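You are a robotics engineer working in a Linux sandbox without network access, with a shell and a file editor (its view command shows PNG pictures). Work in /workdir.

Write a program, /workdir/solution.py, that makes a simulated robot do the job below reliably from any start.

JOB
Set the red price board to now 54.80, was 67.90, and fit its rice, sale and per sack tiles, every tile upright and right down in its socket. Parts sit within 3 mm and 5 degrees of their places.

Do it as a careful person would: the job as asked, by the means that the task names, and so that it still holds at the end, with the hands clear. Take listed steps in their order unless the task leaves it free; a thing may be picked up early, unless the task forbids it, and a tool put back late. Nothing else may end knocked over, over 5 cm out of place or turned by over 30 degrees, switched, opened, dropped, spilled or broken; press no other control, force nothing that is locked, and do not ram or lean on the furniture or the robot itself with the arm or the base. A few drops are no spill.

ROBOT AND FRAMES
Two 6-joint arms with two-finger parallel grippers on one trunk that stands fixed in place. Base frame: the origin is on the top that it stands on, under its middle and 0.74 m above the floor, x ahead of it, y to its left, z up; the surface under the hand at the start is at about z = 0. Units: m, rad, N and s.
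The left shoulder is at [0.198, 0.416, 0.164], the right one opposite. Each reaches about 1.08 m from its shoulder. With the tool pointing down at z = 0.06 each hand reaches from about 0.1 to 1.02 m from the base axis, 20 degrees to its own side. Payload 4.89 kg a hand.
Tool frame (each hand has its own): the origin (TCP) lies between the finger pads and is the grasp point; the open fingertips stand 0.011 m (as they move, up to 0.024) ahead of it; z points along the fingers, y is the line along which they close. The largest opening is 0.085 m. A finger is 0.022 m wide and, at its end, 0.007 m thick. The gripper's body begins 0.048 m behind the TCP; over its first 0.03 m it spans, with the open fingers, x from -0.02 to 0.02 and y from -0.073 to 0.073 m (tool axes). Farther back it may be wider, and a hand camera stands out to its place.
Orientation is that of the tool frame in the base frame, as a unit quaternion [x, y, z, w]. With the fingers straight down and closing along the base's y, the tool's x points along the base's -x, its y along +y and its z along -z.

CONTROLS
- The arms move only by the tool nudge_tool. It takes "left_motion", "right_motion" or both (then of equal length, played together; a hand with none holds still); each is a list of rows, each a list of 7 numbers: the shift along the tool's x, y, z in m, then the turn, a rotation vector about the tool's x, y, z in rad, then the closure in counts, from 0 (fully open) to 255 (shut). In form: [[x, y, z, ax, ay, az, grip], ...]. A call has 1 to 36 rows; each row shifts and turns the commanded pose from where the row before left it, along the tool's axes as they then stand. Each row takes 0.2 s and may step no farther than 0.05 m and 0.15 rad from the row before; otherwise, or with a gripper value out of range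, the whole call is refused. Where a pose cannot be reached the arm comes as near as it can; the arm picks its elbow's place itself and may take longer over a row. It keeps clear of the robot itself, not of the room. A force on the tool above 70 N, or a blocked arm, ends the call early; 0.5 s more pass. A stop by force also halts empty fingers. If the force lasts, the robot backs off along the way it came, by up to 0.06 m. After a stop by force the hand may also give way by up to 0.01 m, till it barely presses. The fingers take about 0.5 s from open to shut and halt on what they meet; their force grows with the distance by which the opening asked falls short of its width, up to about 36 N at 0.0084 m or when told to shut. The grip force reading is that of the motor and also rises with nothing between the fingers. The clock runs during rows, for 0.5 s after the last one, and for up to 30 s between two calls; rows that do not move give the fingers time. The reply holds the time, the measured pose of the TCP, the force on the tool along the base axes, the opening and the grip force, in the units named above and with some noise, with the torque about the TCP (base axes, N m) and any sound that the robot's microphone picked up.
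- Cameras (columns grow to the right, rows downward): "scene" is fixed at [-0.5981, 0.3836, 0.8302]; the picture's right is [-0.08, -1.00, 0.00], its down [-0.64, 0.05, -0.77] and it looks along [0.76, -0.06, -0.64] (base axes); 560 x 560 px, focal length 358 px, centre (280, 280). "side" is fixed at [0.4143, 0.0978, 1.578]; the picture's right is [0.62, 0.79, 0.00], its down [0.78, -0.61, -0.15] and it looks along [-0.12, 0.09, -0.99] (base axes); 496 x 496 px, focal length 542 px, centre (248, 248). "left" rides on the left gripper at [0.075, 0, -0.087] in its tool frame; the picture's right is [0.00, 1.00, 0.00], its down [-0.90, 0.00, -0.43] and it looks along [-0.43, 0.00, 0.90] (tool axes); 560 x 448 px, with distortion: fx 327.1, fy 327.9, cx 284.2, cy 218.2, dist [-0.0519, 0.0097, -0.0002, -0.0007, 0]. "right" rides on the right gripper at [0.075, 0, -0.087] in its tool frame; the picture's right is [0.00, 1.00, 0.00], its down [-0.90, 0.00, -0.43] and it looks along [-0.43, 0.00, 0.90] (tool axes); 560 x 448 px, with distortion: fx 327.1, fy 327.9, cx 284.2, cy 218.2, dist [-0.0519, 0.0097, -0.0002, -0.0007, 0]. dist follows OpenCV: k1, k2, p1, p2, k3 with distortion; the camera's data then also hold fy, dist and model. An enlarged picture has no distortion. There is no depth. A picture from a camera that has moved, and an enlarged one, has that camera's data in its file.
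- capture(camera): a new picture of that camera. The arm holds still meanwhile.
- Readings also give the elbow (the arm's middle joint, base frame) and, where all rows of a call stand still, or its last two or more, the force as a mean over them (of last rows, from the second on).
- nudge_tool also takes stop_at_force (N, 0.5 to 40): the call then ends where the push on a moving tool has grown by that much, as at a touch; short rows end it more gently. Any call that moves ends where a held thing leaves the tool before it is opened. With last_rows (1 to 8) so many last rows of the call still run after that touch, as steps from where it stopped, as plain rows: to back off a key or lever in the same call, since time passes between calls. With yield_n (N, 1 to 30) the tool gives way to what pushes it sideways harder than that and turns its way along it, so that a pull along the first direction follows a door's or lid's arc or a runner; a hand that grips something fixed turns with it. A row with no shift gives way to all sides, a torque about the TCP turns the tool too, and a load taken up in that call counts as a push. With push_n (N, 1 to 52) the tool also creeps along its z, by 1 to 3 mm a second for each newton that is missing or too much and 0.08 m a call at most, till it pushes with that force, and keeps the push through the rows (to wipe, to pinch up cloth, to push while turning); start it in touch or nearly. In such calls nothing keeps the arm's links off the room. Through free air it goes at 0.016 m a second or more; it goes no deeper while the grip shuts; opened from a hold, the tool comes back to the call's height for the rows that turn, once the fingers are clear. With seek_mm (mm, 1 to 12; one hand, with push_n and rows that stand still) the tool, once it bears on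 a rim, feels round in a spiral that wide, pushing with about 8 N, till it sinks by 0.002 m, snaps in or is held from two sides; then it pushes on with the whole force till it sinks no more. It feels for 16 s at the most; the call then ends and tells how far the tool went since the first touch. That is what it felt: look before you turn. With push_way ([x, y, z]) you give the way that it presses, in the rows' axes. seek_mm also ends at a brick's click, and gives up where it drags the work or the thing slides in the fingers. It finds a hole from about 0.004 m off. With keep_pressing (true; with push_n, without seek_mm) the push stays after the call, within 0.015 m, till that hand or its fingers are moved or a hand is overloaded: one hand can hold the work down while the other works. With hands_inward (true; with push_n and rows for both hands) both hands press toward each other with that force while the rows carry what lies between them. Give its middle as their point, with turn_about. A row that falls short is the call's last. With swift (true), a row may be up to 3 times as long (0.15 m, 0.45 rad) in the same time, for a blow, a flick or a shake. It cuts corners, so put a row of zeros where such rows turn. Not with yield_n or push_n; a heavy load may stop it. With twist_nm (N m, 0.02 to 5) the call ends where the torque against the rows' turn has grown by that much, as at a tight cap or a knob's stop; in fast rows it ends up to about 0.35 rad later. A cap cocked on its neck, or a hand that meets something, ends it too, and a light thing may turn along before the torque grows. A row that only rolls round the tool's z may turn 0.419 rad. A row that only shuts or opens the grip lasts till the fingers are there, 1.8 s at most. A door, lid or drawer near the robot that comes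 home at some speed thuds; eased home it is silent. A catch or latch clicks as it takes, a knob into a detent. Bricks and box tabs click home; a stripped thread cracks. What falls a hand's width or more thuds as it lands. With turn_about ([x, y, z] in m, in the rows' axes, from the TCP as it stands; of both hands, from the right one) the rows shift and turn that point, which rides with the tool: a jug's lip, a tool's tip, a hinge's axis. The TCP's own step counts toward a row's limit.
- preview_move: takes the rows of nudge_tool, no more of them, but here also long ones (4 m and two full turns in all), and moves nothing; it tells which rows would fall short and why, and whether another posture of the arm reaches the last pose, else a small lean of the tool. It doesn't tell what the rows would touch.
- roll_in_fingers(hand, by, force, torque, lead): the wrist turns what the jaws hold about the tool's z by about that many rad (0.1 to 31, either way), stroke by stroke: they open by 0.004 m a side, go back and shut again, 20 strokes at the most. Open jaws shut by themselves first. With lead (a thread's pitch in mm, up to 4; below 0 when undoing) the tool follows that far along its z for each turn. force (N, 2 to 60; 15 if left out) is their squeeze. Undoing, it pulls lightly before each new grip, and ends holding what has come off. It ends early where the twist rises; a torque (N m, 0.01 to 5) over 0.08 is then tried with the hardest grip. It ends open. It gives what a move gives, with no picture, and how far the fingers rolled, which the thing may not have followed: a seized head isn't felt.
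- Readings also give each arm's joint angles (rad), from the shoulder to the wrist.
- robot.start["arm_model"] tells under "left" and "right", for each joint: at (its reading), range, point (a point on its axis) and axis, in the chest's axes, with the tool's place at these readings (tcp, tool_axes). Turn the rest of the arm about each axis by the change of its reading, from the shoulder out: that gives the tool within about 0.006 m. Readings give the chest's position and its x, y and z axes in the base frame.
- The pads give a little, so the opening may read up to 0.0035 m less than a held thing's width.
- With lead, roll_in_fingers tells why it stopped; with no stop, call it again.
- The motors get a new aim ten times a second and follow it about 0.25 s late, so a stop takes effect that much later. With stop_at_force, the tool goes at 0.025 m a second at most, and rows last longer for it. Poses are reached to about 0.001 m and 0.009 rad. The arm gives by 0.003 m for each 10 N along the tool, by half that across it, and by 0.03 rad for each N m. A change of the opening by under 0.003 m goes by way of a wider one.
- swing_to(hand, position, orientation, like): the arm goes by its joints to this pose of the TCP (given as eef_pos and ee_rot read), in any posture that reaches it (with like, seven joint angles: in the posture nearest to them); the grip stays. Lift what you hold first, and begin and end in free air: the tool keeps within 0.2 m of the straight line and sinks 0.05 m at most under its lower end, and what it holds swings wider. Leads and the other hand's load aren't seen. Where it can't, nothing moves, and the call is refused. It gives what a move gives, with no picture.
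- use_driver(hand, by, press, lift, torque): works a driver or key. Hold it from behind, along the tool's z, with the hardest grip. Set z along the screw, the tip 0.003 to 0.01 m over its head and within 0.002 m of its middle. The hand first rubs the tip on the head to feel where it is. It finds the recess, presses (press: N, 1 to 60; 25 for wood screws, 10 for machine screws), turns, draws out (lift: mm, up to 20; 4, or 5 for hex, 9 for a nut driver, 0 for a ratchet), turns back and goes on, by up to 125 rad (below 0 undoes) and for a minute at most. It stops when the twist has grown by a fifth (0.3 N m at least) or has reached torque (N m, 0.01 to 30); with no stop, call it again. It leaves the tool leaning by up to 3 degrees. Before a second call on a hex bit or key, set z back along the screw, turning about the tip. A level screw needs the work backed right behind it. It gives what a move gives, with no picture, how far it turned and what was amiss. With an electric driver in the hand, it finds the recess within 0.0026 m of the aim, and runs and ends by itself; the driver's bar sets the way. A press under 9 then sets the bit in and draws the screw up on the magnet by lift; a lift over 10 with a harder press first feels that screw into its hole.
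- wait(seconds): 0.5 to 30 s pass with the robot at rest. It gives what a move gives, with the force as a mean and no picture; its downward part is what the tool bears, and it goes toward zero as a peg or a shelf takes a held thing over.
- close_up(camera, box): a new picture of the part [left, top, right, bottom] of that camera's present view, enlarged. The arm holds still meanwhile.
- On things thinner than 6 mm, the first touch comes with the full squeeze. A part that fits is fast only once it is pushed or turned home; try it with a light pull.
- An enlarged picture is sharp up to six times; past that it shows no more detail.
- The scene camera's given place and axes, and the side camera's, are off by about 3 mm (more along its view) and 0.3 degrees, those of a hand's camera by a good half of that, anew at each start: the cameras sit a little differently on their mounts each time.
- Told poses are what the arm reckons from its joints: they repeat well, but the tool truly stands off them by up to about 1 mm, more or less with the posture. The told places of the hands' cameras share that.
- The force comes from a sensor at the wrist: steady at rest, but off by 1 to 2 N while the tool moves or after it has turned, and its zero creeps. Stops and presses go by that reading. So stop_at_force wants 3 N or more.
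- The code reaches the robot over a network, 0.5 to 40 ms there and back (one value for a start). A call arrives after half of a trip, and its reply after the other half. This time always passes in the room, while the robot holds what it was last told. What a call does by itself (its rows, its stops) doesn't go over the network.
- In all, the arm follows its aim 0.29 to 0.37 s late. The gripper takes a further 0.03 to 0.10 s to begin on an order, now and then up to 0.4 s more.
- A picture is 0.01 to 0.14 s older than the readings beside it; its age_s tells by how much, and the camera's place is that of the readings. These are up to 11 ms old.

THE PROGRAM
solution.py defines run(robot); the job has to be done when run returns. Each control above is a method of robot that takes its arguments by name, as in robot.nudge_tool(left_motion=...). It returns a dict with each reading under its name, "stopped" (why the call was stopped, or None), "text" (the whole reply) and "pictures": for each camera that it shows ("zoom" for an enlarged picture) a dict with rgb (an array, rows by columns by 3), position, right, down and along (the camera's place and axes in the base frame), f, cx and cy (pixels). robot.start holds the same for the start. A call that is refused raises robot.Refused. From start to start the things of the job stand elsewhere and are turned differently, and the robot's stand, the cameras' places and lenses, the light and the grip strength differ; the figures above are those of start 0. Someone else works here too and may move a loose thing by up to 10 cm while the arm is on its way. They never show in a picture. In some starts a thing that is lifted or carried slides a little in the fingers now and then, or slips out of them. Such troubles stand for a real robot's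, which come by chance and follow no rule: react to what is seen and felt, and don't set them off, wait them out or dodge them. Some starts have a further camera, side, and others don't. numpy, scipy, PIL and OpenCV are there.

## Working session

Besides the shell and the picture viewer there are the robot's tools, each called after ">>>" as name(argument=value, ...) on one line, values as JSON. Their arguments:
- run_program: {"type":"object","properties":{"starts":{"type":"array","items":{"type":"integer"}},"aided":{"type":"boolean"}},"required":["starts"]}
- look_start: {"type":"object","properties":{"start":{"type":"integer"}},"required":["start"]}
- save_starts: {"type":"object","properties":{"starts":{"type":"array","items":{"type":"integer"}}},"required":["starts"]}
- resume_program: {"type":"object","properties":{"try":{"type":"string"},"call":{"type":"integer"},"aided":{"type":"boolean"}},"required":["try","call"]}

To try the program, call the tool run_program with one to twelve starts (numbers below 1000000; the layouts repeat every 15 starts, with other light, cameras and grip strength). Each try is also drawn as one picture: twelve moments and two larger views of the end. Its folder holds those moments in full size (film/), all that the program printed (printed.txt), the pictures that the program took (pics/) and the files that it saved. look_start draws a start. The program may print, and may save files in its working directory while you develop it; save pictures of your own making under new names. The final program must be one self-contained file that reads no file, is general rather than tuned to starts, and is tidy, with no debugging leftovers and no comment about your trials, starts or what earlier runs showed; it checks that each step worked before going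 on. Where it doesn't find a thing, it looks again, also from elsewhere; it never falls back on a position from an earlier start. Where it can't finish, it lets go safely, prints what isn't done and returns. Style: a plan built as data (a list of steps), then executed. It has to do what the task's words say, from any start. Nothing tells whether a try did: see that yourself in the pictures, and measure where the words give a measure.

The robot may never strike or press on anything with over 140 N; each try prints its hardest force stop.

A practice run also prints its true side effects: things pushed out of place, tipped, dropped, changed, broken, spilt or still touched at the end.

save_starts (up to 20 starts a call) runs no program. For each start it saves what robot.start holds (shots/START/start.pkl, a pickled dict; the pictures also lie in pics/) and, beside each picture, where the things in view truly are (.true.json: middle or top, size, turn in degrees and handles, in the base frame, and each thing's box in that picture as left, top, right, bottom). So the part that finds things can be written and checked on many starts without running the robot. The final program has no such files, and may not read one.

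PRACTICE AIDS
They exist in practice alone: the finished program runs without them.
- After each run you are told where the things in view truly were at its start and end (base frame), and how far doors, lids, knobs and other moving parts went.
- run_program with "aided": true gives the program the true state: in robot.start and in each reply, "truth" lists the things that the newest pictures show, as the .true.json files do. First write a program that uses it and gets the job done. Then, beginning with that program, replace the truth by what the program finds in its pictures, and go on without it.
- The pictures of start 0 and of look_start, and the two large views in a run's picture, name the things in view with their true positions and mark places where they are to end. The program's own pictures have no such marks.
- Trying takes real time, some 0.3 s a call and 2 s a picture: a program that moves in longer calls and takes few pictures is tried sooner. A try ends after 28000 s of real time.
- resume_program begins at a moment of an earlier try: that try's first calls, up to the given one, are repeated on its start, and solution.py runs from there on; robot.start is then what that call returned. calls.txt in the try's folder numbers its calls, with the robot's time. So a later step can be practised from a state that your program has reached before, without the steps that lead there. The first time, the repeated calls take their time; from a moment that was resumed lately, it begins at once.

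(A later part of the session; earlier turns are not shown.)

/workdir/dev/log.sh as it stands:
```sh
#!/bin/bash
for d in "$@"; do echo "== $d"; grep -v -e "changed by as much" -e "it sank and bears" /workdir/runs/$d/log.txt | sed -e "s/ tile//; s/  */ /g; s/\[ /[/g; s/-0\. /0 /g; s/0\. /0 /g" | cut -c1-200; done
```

```bash
cd /workdir && dev/log.sh 012_start8
```

```text
== 012_start8
[19 24s] ~force [4.1, 2.7, 2.2]
[26 32s] board @[288.9 400.2 58. ]/-90/20 [0.1 0.3 2. -0.8 0.9 -5.9] 0.95
[26 32s] survey 0.70 14
[26 32s] grip large '5' G(270,20,5) False
[29 41s] examine large '5' @[375.1 677.4 16. ]/-85/0 [-1.3 0 0 0 0 0.1] [-1.4 0.4 0 0 0 0.6] 0.67
[37 52s] socket @[285.1 470.1 67.4]/-90/20 [0.3 0.5 0 -0.1 0 0 ] 1.00
[37 52s] inhand large '5' @[346.4 470.4 126.4]/-90/20 [-0.7 -0.8 0 0 0 0 ] [-0.6 -0.5 0 -1.9 -0.2 0.1] 0.75 0.88
[40 59s] lowered @[285.5 469.8 67.5]/-90/20 [-0.1 0.9 0.3 -0.6 -0.1 -0.1]
[43 63s] released @[285.5 469.8 67.5]/-90/20 [-0.4 -0.4 0 0 0 -0.2] 0.95
[43 63s] grip large '4' G(180,54,5) False
[45 68s] ~force [6.9, 0.1, 1.2]
[46 68s] examine large '4' @[372.1 605.3 16. ]/92/0 [0.8 1.4 0 0 0 0 ] [1.1 1.2 0 0 0 0.3] 0.57
[48 70s] ~force [6.8, 1.2, 1.1]
[53 82s] ~force [-8.9, -2.2, -4.8]
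[54 82s] socket @[285.9 413.8 67.6]/-90/20 [1. -0.3 -0.7 0.1 -0.1 0 ] 0.36
[54 82s] inhand large '4' @[346.8 414.6 126.9]/-90/20 [-0.6 -0.9 0 0 0 0.6] [-1.3 -1.2 -2.1 -0.1 5.7 -0.2] 0.84 0.85
[55 82s] >>> the socket is out of reach as the large '4' is held
[59 94s] laid @[492.5 417.5 16. ]/60/0 [0.5 -0.3 2.4 -0.2 0 -0.3]
[61 98s] grip large '4' G(270,20,5) False
[64 102s] examine large '4' @[492.5 417.5 16. ]/60/0 [-2. 1.4 0 0 0 0.1] [-1.7 1.1 0 0 0 0 ] 0.52
[71 116s] ~force [-5.5, -4.0, -3.7]
[72 116s] socket @[285.8 412.8 66.7]/-90/20 [-1. -0.1 0.8 -0.1 0 0 ] 1.00
[72 116s] inhand large '4' @[347. 413.3 125.7]/-90/20 [-0.1 -2.7 0 0 0 -0.3] [0.2 -2.4 -0.7 -0.9 0.5 0.6] 0.80 0.87
[74 119s] ~force [-6.6, -5.2, -4.5]
[75 123s] lowered @[285.4 413.8 67.5]/-90/20 [0.2 0.4 -0.7 -0.1 0.2 0.1]
[79 128s] released @[285.4 413.8 67.5]/-90/20 [-0.3 -0.2 0 0 0 -0.4] 0.97
[81 132s] ~force [5.1, 2.4, 1.3]
[84 136s] ~force [5.4, 2.5, 2.2]
[87 140s] ~force [4.5, 2.9, 2.5]
[90 144s] ~force [4.9, 2.6, 1.3]
[93 148s] ~force [5.8, 3.0, 1.2]
[96 151s] ~force [5.1, 3.1, 1.8]
[97 151s] >>> the large '8' is not in sight
[115 178s] >>> the large '8' is not in sight
[133 202s] >>> the large '8' is not in sight
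[135 206s] ~force [5.4, 2.0, 2.5]
[138 210s] ~force [5.6, 2.4, 2.3]
[141 214s] ~force [4.7, 2.8, 1.6]
[144 218s] ~force [4.7, 3.2, 2.3]
[147 221s] ~force [5.1, 2.7, 1.4]
[150 225s] ~force [5.4, 1.7, 2.1]
[151 225s] >>> the large '8' is not in sight
[169 251s] >>> the large '8' is not in sight
[187 275s] >>> the large '8' is not in sight
[189 279s] ~force [5.3, 1.5, 1.8]
[192 284s] ~force [4.5, 1.1, 2.0]
[193 285s] ~force [4.9, 2.2, 1.3]
[196 289s] ~force [4.6, 2.5, 1.9]
[199 292s] ~force [5.0, 3.4, 1.5]
[202 296s] ~force [4.8, 2.8, 2.0]
[203 297s] ~force [4.9, 2.4, 2.8]
[206 301s] ~force [5.6, 2.0, 1.1]
[207 301s] >>> the large '8' is not in sight
[225 327s] >>> the large '8' is not in sight
[225 327s] >>> Not done: fit the large '8'
[225 327s] grip large '0' G(180,20,5) False
[227 334s] ~force [5.4, 2.6, 2.4]
[228 335s] ~force [5.5, 3.2, 2.7]
[229 335s] examine large '0' @[387.9 812. 16. ]/76/0 [1.4 0.2 0 0 0 0 ] [1.8 0.1 0 0 0 0.2] 0.77
[231 337s] ~force [6.1, 2.9, 2.9]
[236 346s] ~ nudge_tool stopped in row 8 (left hand): the held thing left the tool; the commanded pose is now the measured one [-1.6, -0.6, -1.0] []
[236 346s] >>> the large '0' slipped out of the fingers
[238 348s] ~force [-3.5, -3.1, -3.4]
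[239 350s] ~force [-3.8, -2.3, -3.0]
[240 350s] found large '0' @[405.1 799.5 16. ]/80/0
[240 350s] grip large '0' G(180,20,5) False
[243 354s] examine large '0' @[405.1 799.5 16. ]/80/0 [0.6 -0.2 0 0 0 0.1] [0.7 -0.3 0 0 0 0.2] 0.28
[250 369s] ~force [-8.3, -4.3, -4.9]
[251 370s] ~force [-9.1, -3.3, -5.3]
[252 370s] socket @[286.1 291.8 67.7]/-90/20 [0.5 -0.8 0.1 -0.1 0 -0.1] 0.78
[252 370s] inhand large '0' @[348.4 292.3 127.1]/-90/20 [-0.1 -1.2 0 0 0 0.4] [0.7 -1.3 -1.7 0 0.5 0.3] 0.60 0.93
[254 372s] ~force [-8.8, -4.6, -6.0]
[255 377s] lowered @[285.3 291.2 67.6]/-90/20 [0.2 0 -1.9 0 0 0.1]
[258 381s] released @[285.3 291.2 67.6]/-90/20 [-0.8 -0.6 0 0 0 -0.1] 0.98
[258 381s] grip small '6' G(270,42,5) False
[260 385s] ~force [6.7, 2.4, 1.0]
[261 385s] examine small '6' @[313.3 116.7 16. ]/-107/0 [-1.7 0.9 0 0 0 -0.2] [-1.6 0.8 0 0 0 -1.3] 0.78
[263 387s] ~force [7.0, 2.2, 1.6]
[269 397s] socket @[216.9 475. 43. ]/-90/20 [-1.2 1.4 -0.1 0 0.1 0.1] 0.94
[269 397s] inhand small '6' @[263.5 474.8 95.6]/-90/20 [-0.5 0.5 0 0 0 0.4] [-0.4 0.2 -2.2 -1.3 0 0.3] 0.65 0.83
[272 403s] lowered @[218.3 476.2 43.4]/-90/20 [0.1 0.2 0.6 -0.3 0.1 -0.2]
[275 407s] released @[218.3 476.2 43.4]/-90/20 [0.1 -0.3 0 0 0 1.1] 0.96
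[275 407s] >>> there is no way to grip the small '7'
[276 407s] preview refused
[277 407s] preview refused
[278 407s] preview refused
[279 407s] preview refused
[280 407s] preview refused
[281 407s] preview refused
[282 407s] preview refused
[283 407s] preview refused
[284 407s] preview refused
[285 407s] preview refused
[286 407s] preview refused
[287 407s] preview refused
[292 421s] ~force [4.2, 1.7, 2.5]
[295 425s] ~force [3.7, 1.7, 3.0]
[301 432s] ~force [3.5, 2.1, 3.8]
[305 436s] >>> the small '7' is not in sight
[308 442s] found small '7' @[87.5 313.9 16. ]/-129/0
[308 442s] >>> there is no way to grip the small '7'
[328 471s] found small '7' @[87.1 314.4 16. ]/-129/0
[328 471s] >>> there is no way to grip the small '7'
[333 482s] ~force [3.9, 1.6, 3.0]
[339 489s] ~force [4.0, 2.5, 2.2]
[342 493s] ~force [3.6, 2.8, 2.6]
[345 497s] ~force [4.1, 2.2, 2.3]
[346 497s] >>> the small '7' is not in sight
[349 503s] found small '7' @[87.9 313.8 16. ]/-129/0
[349 503s] >>> there is no way to grip the small '7'
[367 530s] found small '7' @[87. 314.3 16. ]/-129/0
[367 530s] >>> there is no way to grip the small '7'
[378 548s] ~force [3.6, 2.3, 2.7]
[381 552s] ~force [3.6, 2.6, 2.6]
[384 556s] ~force [3.9, 1.9, 2.7]
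[385 556s] >>> the small '7' is not in sight
[385 556s] >>> Not done: fit the small '7'
[385 556s] grip small '9' G(180,54,5) False
[387 565s] ~force [-6.3, -2.3, -3.1]
[388 567s] ~force [-6.4, -2.1, -3.1]
[389 568s] ~force [-6.1, -1.6, -3.4]
[390 568s] examine small '9' @[83.5 159.3 16. ]/-179/0 [1. 0.4 0 0 0 -0.1] [0.8 0.6 0 0 0 -0.9] 0.76
[392 570s] ~force [-7.0, -1.9, -3.2]
[398 580s] socket @[218.9 378.2 43.4]/-90/20 [1.9 -0.5 0 0 -0.1 0.3] 0.38
[398 580s] inhand small '9' @[265.8 378.6 96.2]/-90/20 [-0.3 -0.9 0 0 0 1.8] [-1.5 -0.8 -2.3 0.2 -1.2 0.3] 0.66 0.82
[401 587s] lowered @[218.4 376.3 43.2]/-89/20 [-0.9 -0.2 -0.2 -0.1 -0.1 0.3]
[404 590s] released @[218.4 376.3 43.2]/-89/20 [-0.4 -1.1 0 0 0 0.8] 0.94
[404 590s] grip small '0' G(270,42,5) False
[407 594s] examine small '0' @[244.7 121.1 16. ]/110/0 [-0.8 1.8 0 0 0 0.2] [-0.8 1.9 0 0 0 0.1] 0.78
[414 608s] ~force [6.6, 2.5, 4.1]
[415 608s] socket @[218.9 332.3 43.4]/-89/20 [-1.8 -0.8 -0.5 0.2 0 -0.2] 0.56
[415 608s] inhand small '0' @[265.1 333.1 97. ]/-90/20 [-0.5 -2.5 0 0 0 0.2] [-0.5 -2.7 -0.4 1.8 0.1 0.1] 0.63 0.86
[417 611s] ~force [7.3, 3.3, 3.6]
[418 615s] lowered @[218.2 334.1 42.7]/-90/20 [0 0.4 1. -0.1 0.2 0.2]
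[421 619s] released @[218.2 334.1 42.7]/-90/20 [0.1 -0.2 0 0 0 -0.4] 0.98
[421 619s] grip long 'rice' G(0,0,5) False
[423 623s] ~force [3.1, 2.1, 4.1]
[424 623s] examine long 'rice' @[458.8 673. 16. ]/-78/0 [1. 0.9 0 0 0 0 ] [1.1 1. 0 0 0 0.1] 0.68
[426 625s] ~force [3.5, 2.4, 4.7]
[432 634s] socket @[353.7 456.2 91.9]/-90/20 [1.3 0.1 0.6 -0.1 0 -0.1] 0.75
[432 634s] inhand long 'rice' @[394.5 457.1 142.5]/-89/20 [3.4 -1.4 0 0 0 0.2] [1.1 -1.4 -3.9 0 0.7 0.3] 0.98 0.78
[435 641s] lowered @[353.6 454.9 92.5]/-90/20 [-0.2 -0.1 -0.1 0 0.1 0.3]
[438 644s] released @[353.6 454.9 92.5]/-90/20 [0.1 -0.2 0 0 0 -0.4] 0.93
[438 644s] grip round 'sale' G(0,20,5) False
[440 650s] ~force [-5.8, -3.9, -6.8]
[441 650s] examine round 'sale' @[452.8 201.2 16. ]/121/0 [-1.2 0 0 0 0 0.1] [-1.3 0.2 0 0 0 0.1] 1.00
[443 652s] ~force [-5.5, -4.6, -5.9]
[448 664s] ~force [6.5, 3.0, 5.0]
[449 664s] socket @[354.5 304.9 92.8]/-90/20 [-0.2 -1.3 0 0 0 0 ] 0.80
[449 664s] inhand round 'sale' @[402.4 306.1 146.1]/-90/20 [-1. -1.8 0 0 0 -7.7] [-1.1 -1.7 -0.4 0.4 -0.1 -7.7] 0.86 0.99
[450 664s] >>> the socket is out of reach as the round 'sale' is held
[452 673s] ~force [-4.7, -1.8, -1.6]
[453 674s] ~force [-4.7, -1.0, -2.0]
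[454 676s] ~force [-5.3, -1.2, -2.3]
[455 679s] laid @[492.5 297.5 16. ]/20/0 [0.4 0.2 5. 0 -0.5 0.2]
[457 682s] grip round 'sale' G(0,20,5) False
[460 684s] examine round 'sale' @[492.5 297.5 16. ]/20/0 [-2.1 0.4 0 0 0 -8.2] [-2.1 0.5 0 0 0 -8.2] 0.95
[467 700s] ~force [10.5, 5.5, 6.2]
[468 702s] ~force [11.2, 5.7, 6.5]
[469 702s] socket @[353.3 305.1 92.3]/-90/20 [-0.2 0 -0.1 0 0 0 ] 0.81
[469 702s] inhand round 'sale' @[402. 305.7 145.8]/-90/20 [0.6 -1.3 0 0 0 -0.2] [0.4 -1.3 -0.6 0 0.4 -0.2] 0.83 0.98
[471 704s] ~force [10.5, 5.5, 6.3]
[472 708s] lowered @[353.2 305.3 92.3]/-90/20 [-0.1 0.2 -0.1 -0.1 -0.1 -0.2]
[475 712s] released @[353.2 305.3 92.3]/-90/20 [0.3 -0.2 0 0 0 -0.2] 0.99
[475 712s] grip blue 'per sack' G(180,28,5) False
[477 717s] ~force [-3.6, -2.1, -5.3]
[478 717s] examine blue 'per sack' @[387. 67. 16.]/-29/0 [0.1 -2.1 0 0 0 -0.2] [0.2 -2. 0 0 0 -0.7] 1.00
[480 719s] ~force [-4.8, -2.8, -4.5]
[487 729s] socket @[217. 288.3 42.9]/-90/20 [-0.3 0.5 -0.2 0 0 0.1] 0.68
[487 729s] inhand blue 'per sack' @[251.7 289.3 91.6]/-89/20 [1.3 -1.2 0 0 0 0.6] [2.2 -1.1 -3.4 -0.1 1.4 0.3] 0.95 0.80
[490 736s] ~force [-0.8, -3.5, 3.8]
[490 736s] lowered @[217.6 288.6 42.9]/-90/20 [0.4 -0.1 -3. 0.2 -0.1 0 ]
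[493 740s] released @[217.6 288.6 42.9]/-90/20 [-0.3 -0.5 0 0 0 0.2] 0.98
[495 747s] ~force [8.5, 4.2, 6.4]
[498 751s] ~force [5.5, 1.9, 3.2]
[502 754s] board @[288.9 400.3 58. ]/-90/20 [0.5 0.6 2.1 0.1 0.1 -2.6] 0.92
[502 754s] inspect large '5' @[285.3 470.3 67.4]/-90/20 [1.9 -0.6 1.5 -0.6 4. 0.1] 0.57 0.97 0.98 0.97
[502 754s] inspect large '4' @[285.4 414.3 67.4]/-90/20 [1. -1.2 0 0.2 -0.4 -0.2] 0.59 0.99 0.98 0.95
[502 754s] inspect large '8' @[285.6 348.3 67.4]/-90/20 [0 0 0 0 0 -0.] 0.00 0.00 0.00 0.00
[502 754s] inspect large '0' @[285.8 292.3 67.4]/-90/20 [-1.3 -0.8 0.2 -0.4 -1.7 0 ] 0.43 0.99 0.96 0.91
[502 754s] inspect small '6' @[217.6 476.1 42.8]/-90/20 [-0.1 1. 0.6 -6.1 -0.6 1.4] 0.45 0.87 0.90 0.94
[502 754s] inspect small '7' @[217.7 432.1 42.8]/-90/20 [0 0 0 0 0 -0.] 0.00 0.00 0.00 0.00
[502 754s] inspect small '9' @[217.9 378.1 42.8]/-90/20 [-0.1 0.2 0 -6.5 -0.9 0.4] 0.27 0.86 0.90 0.94
[502 754s] inspect small '0' @[218. 334.1 42.8]/-90/20 [0.5 1.6 1.6 -8. -1.6 1. ] 0.27 0.79 0.81 0.00
[502 754s] inspect long 'rice' @[353.9 455.5 92.4]/-90/20 [0.3 -0.2 -0.1 -1.2 0.1 -0.1] 0.57 0.99 0.99 0.99
[502 754s] inspect round 'sale' @[354.4 305.5 92.4]/-90/20 [-0.8 0.1 -0.4 2. -8. 0.8] 0.47 0.95 0.97 0.84
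[502 754s] inspect blue 'per sack' @[218.2 289.1 42.8]/-90/20 [-0.4 0.8 0.7 -4.7 -0.2 0.1] 0.52 0.97 0.97 0.00
```

```bash
cd /workdir && wc -l src/*.py && cat src/1_data.py src/2_geom.py
```

```text
  188 src/1_data.py
  106 src/2_geom.py
  374 src/3_vision.py
  312 src/4_plan.py
  116 src/5_act.py
  290 src/6_job.py
 1386 total
"""Set the red price board to now 54.80, was 67.90, and fit its rice, sale and per sack tiles.

The left arm does the work, guided by its hand camera. The board slopes towards that arm's foot, so
a tile is gripped with the tool leaning far enough for its socket to be in reach; a tile that cannot
be gripped like that where it lies is first laid on a free spot. Before a tile goes in, one picture
measures both the tile in the fingers and its socket.

Lengths are in metres and poses are 4 x 4 matrices. The frames of tiles and of the board lie in the
middle of their faces: x to the reader's right, y up the face, z out of it.
"""
from dataclasses import dataclass, replace
from functools import lru_cache
from itertools import cycle, islice, product
from typing import Callable

import cv2
import numpy as np
from numpy.linalg import inv, norm
from scipy import ndimage
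from scipy.spatial.transform import Rotation, Slerp

MM = 0.001
DEG = np.pi / 180

# ---------------------------------------------------------------------------------------------------
# The job and its parts
# ---------------------------------------------------------------------------------------------------

PRICE_NOW = "54.80"
PRICE_WAS = "67.90"

THICKNESS = 16 * MM
CHAMFER = 1.5 * MM
BOARD_SIZE = np.array([280, 210]) * MM
BOARD_HEIGHT = 58 * MM
BOARD_SLOPE = 20 * DEG
SOCKET_DEPTH = 6 * MM
SOCKET_PLAY = 0.7 * MM


@dataclass(frozen=True)
class Kind:
    """A sort of tile: size of its face, colour, the prints it comes with and their finest detail."""
    name: str
    size: tuple
    colour: str
    marks: tuple
    grain: float
    is_round: bool = False


LARGE = Kind("large", (40 * MM, 56 * MM), "yellow", tuple("0123456789"), 1.4 * MM)
SMALL = Kind("small", (28 * MM, 40 * MM), "white", tuple("0123456789"), 1.0 * MM)
LONG = Kind("long", (140 * MM, 34 * MM), "green", ("rice",), 2.0 * MM)
ROUND = Kind("round", (42 * MM, 42 * MM), "orange", ("sale",), 0.7 * MM, is_round=True)
BLUE = Kind("blue", (32 * MM, 28 * MM), "blue", ("per sack",), 0.8 * MM)
KINDS = (LARGE, SMALL, LONG, ROUND, BLUE)


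@dataclass(frozen=True)
class Tile:
    kind: Kind
    mark: str

    def __str__(self):
        return f"{self.kind.name} '{self.mark}' tile"


def price_row(kind, price, columns, height):
    return {Tile(kind, digit): (x, height) for digit, x in zip(price.replace(".", ""), columns)}


# Middle of each tile's socket on the board (mm), in the order of the job.
SOCKETS = {
    **price_row(LARGE, PRICE_NOW, (-70, -14, 52, 108), 0),
    **price_row(SMALL, PRICE_WAS, (-76, -32, 22, 66), -72),
    Tile(LONG, "rice"): (-55, 73),
    Tile(ROUND, "sale"): (95, 73),
    Tile(BLUE, "per sack"): (111, -72),
}

# Colours as they look once the picture is balanced on the table's.
PALETTE = (
    ("table", (78, 95, 85)), ("white", (136, 138, 140)), ("yellow", (135, 114, 32)),
    ("orange", (123, 68, 30)), ("blue", (29, 48, 90)), ("green", (28, 59, 38)),
    ("red", (110, 30, 33)), ("red", (120, 62, 66)), ("wood", (112, 88, 60)), ("wall", (98, 98, 84)),
)


def arc(x, y, rx, ry, begin=0, end=360):
    return [(x + rx * np.cos(a), y + ry * np.sin(a)) for a in np.linspace(begin, end, 25) * DEG]


# Strokes of the digits on a large tile (mm). Every digit is underlined.
STROKE_WIDTH = 4.3
UNDERLINE = [(-14, -21.2), (14, -21.2), (14, -24), (-14, -24)]
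STROKES = {
    "0": [arc(0, 9, 11.2, 11.2, 0, 180) + arc(0, -2, 11.2, 11.2, 180, 360) + [(11.2, 9)]],
    "1": [[(-7, 12.8), (1.6, 20), (1.6, -13)]],
    "2": [arc(0, 10.5, 10.5, 9.5, 167, -35) + [(-11.2, -13), (11.3, -13)]],
    "3": [arc(-0.6, 12.4, 9.8, 7.8, 158, -90) + arc(-0.6, -4.3, 11.3, 9, 90, -155)],
    "4": [[(5, -13.3), (5, 20.3), (-11.3, -3.9), (11.2, -3.9)]],
    "5": [[(9, 20.3), (-8, 20.3), (-8.8, 5.3)] + arc(-0.2, -2.4, 11.1, 11, 138, -150)],
    "6": [arc(5, -2, 16.3, 22.3, 90, 180), arc(-0.2, -2.7, 11.1, 10.6)],
    "7": [[(-11.3, 19.8), (11.3, 19.8), (-4, -13.2)]],
    "8": [arc(0, 12.3, 9.1, 7.9), arc(0, -4.4, 11.1, 8.9)],
    "9": [arc(-5.2, 9, 16.3, 22.2, 270, 360), arc(0, 9.4, 11.1, 10.3)],
}

# Lettering of the other tiles, centred on the face: size of a dot (mm) and the dots.
LETTERING = {
    "rice": (1.4, """
        ........................................................................................
        ......+#+.............#+................................................................
        ......+#+.........++..#+..+.............................................................
        ......+#+.........##..#+.+#+..........+####.##.+###+.####.....##.+###....+#+............
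        ......+#+.........+#+.#+.##...........+####+##+#####+####...+###+#####...+#+.++.+++++...
        .+++++##+++++......##+#++#+...........+#++#+##+##+##+##.....+###+#++##...+#++#++#####...
        .+###########+.....++.#+.+............+#++#+##+##.##+##......+##+#++##...+#+##++#++##...
        .+++++###++++...++++++##+++++.........+####+##+##..++####....+##+#++##...+####.+#++##...
        ......+##.......#############+........+####.##+##...+####....+##+#++##...+###+.+#++##...
        ......###.......++++#####++++.........+#++#+##+##.##+##......+##+#++##...+####.+#++##...
        .....+###+..........######............+#++#+##+##.##+##......+##+#++##...+#+##++##+##...
        .....##.##.........##+##+#+...........+#++#+##+##+##+##++....+##+##+##...+#++#+.#####...
        ....+#+.+#+.......##+.##.##+..........+#++#+##++####+####....+##.####+...+#++##.+++##...
        ...+##...##......+#+..##..##+.........++++++++..+++..++++.....++..+++.....++.+++#+##+...
        ..+##+...+##+...+##...##...##+.................................................+####....
        .+##+.....+##+...#....##....#+..........................................................
        .##+.......+##........#+................................................................
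        ..+.........++..........................................................................
    """),
    "sale": (0.5, """
        .....++++...............................................
        ..+#######+......+#########....#####+.......###########.
        .+#########+.....##########....#####+.......###########.
        .###########+....##########....#####+.......###########.
        +############....##########....#####+.......###########.
        +############....##########....#####+.......###########.
        #####+.+#####+..+##########+...#####+.......######+++++.
        #####+..#####+..+####+#####+...#####+.......#####+......
        ######..#####+..+####++####+...#####+.......#####+......
        +#####+.........+####++####+...#####+.......#####+......
        +######+........+####++####+...#####+.......#####+......
        .#######+.......+####++####+...#####+.......#####++++++.
        .+#######+......#####++#####...#####+.......###########.
        ..+#######+.....#####++#####...#####+.......###########.
        ...+#######+....#####.+#####...#####+.......###########.
        ....+#######+...#####..#####...#####+.......###########.
        .....+#######..+#####..#####...#####+.......##########+.
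        ......+######+.+#####..#####+..#####+.......#####+......
        #####+.+#####+.+#####..#####+..#####+.......#####+......
        #####+..#####+.+#####++#####+..#####+.......#####+......
        #####+..#####+.+############+..#####+.......#####+......
        #####+..#####+.+############+..#####+.......#####+......
        #####+..#####+.#############+..#####+.......#####+......
        ######++#####+.##############..#####+.......######++++++
        +############..#####+..+#####..###########..###########+
        .###########+..#####...+#####..###########..###########+
        .+##########+.+#####....#####..###########..###########+
        ..+########+..+#####....#####..###########..###########+
        ....++##++....++++++....+++++..+++++++++++..+++#+######+
        ........................................................
    """),
    "per sack": (1.0, """
        ..................
        ...+##++##+###+...
        ...+#+#+#+.#+#+...
        ...+++#+#+.#+#+...
        ...+##++##+###+...
        ...+#+.+#..#+#+...
        ...++..+#..#+#+...
        ...++..+##+#+#+...
        ...++..++++++++...
        ..................
        ..................
        ..................
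        ..+...............
        .###.+##.+##++#+#.
        +#+#++##.##+#+##+.
        .##..#+#+#++#+##+.
        .+##.#+#+#+..+##+.
        .++#+#+#+#++#+##+.
        +#+#+###+#++#+#+#.
        .###+#+#++##++#+#.
        ..++.+.++.++.++.+.
        ..................
    """),
}


# ---------------------------------------------------------------------------------------------------
# Geometry
# ---------------------------------------------------------------------------------------------------

def frame(axes, origin):
    pose = np.eye(4)
    pose[:3, :3], pose[:3, 3] = axes, origin
    return pose


def shift(x=0.0, y=0.0, z=0.0):
    return frame(np.eye(3), (x, y, z))


def turn(x=0.0, y=0.0, z=0.0):
    return frame(cv2.Rodrigues(np.array([x, y, z], float))[0], (0, 0, 0))


def moved_by(step):
    """The pose that a shift and a rotation vector, six numbers in all, lead to."""
    return shift(*step[:3]) @ turn(*step[3:])


def step_between(here, there):
    """Shift and rotation vector from one pose to another, along the axes of the first."""
    change = inv(here) @ there
    return np.r_[change[:3, 3], Rotation.from_matrix(change[:3, :3]).as_rotvec()]


def is_near(here, there, distance, angle):
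    step = step_between(here, there)
    return norm(step[:3]) <= distance and norm(step[3:]) <= angle


def place(pose, points):
    """Points given in the frame of a pose, in the frame that the pose is given in."""
    return np.asarray(points) @ pose[:3, :3].T + pose[:3, 3]


def lattice(xs, ys, zs):
    return np.array(list(product(xs, ys, zs)), float)


def dot(a, b):
    return np.sum(a * b, axis=-1)


def wrapped(angle):
    return (angle + np.pi) % (2 * np.pi) - np.pi


def outline(size, is_round=False, spacing=2 * MM):
    """Points round a rectangle or a circle in the plane z = 0, and their outward normals."""
    half = np.array(size) / 2
    if is_round:
        angles = np.arange(0, 2 * np.pi, spacing / half[0])
        normals = np.c_[np.cos(angles), np.sin(angles), 0 * angles]
        return normals * half[0], normals
    points, normals = [], []
    for across, side in product((0, 1), (-1, 1)):
        reach = half[1 - across] - 2 * MM
        for along in np.linspace(-reach, reach, int(2 * reach / spacing) + 2):
            normals.append(side * np.eye(3)[across])
            points.append(normals[-1] * half[across] + along * np.eye(3)[1 - across])
    return np.array(points), np.array(normals)


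def segment_distance(points, begin, end):
    away, span = points - begin, np.subtract(end, begin)
    return norm(away - np.clip(dot(away, span) / dot(span, span), 0, 1)[..., None] * span, axis=-1)


def box_distance(points, size):
    """Signed distance from a box that is centred on the origin."""
    beyond = np.abs(points) - np.asarray(size) / 2
    return norm(np.maximum(beyond, 0), axis=-1) + np.minimum(beyond.max(axis=-1), 0)


def resampled(poses, step, angle, eased=False):
    """The path through some poses in even steps of at most this length and angle, ends included."""
    poses = np.asarray(poses)
    rotations = Rotation.from_matrix(poses[:, :3, :3])
    lengths = norm(np.diff(poses[:, :3, 3], axis=0), axis=1)
    angles = (rotations[:-1].inv() * rotations[1:]).magnitude()
    marks = np.r_[0, np.cumsum(np.maximum(lengths / step, angles / angle) + 1e-6)]
    strides = np.ones(int(np.ceil(marks[-1])))
    if eased:
        strides = np.r_[0.3, 0.6, strides[1:], 0.6, 0.3]
    at = np.minimum(np.r_[0, np.cumsum(strides)] / strides.sum(), 1) * marks[-1]
    path = np.tile(np.eye(4), (len(at), 1, 1))
    path[:, :3, :3] = Slerp(marks, rotations)(at).as_matrix()
    for axis in range(3):
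        path[:, axis, 3] = np.interp(at, marks, poses[:, axis, 3])
    return path


def board_at(x, y, yaw):
    return shift(x, y, BOARD_HEIGHT) @ turn(z=yaw) @ turn(x=BOARD_SLOPE)


def seat_of(tile, board):
    """The pose of a tile that is right down in its socket."""
    x, y = SOCKETS[tile]
    return board @ shift(x * MM, y * MM, THICKNESS - SOCKET_DEPTH)
```

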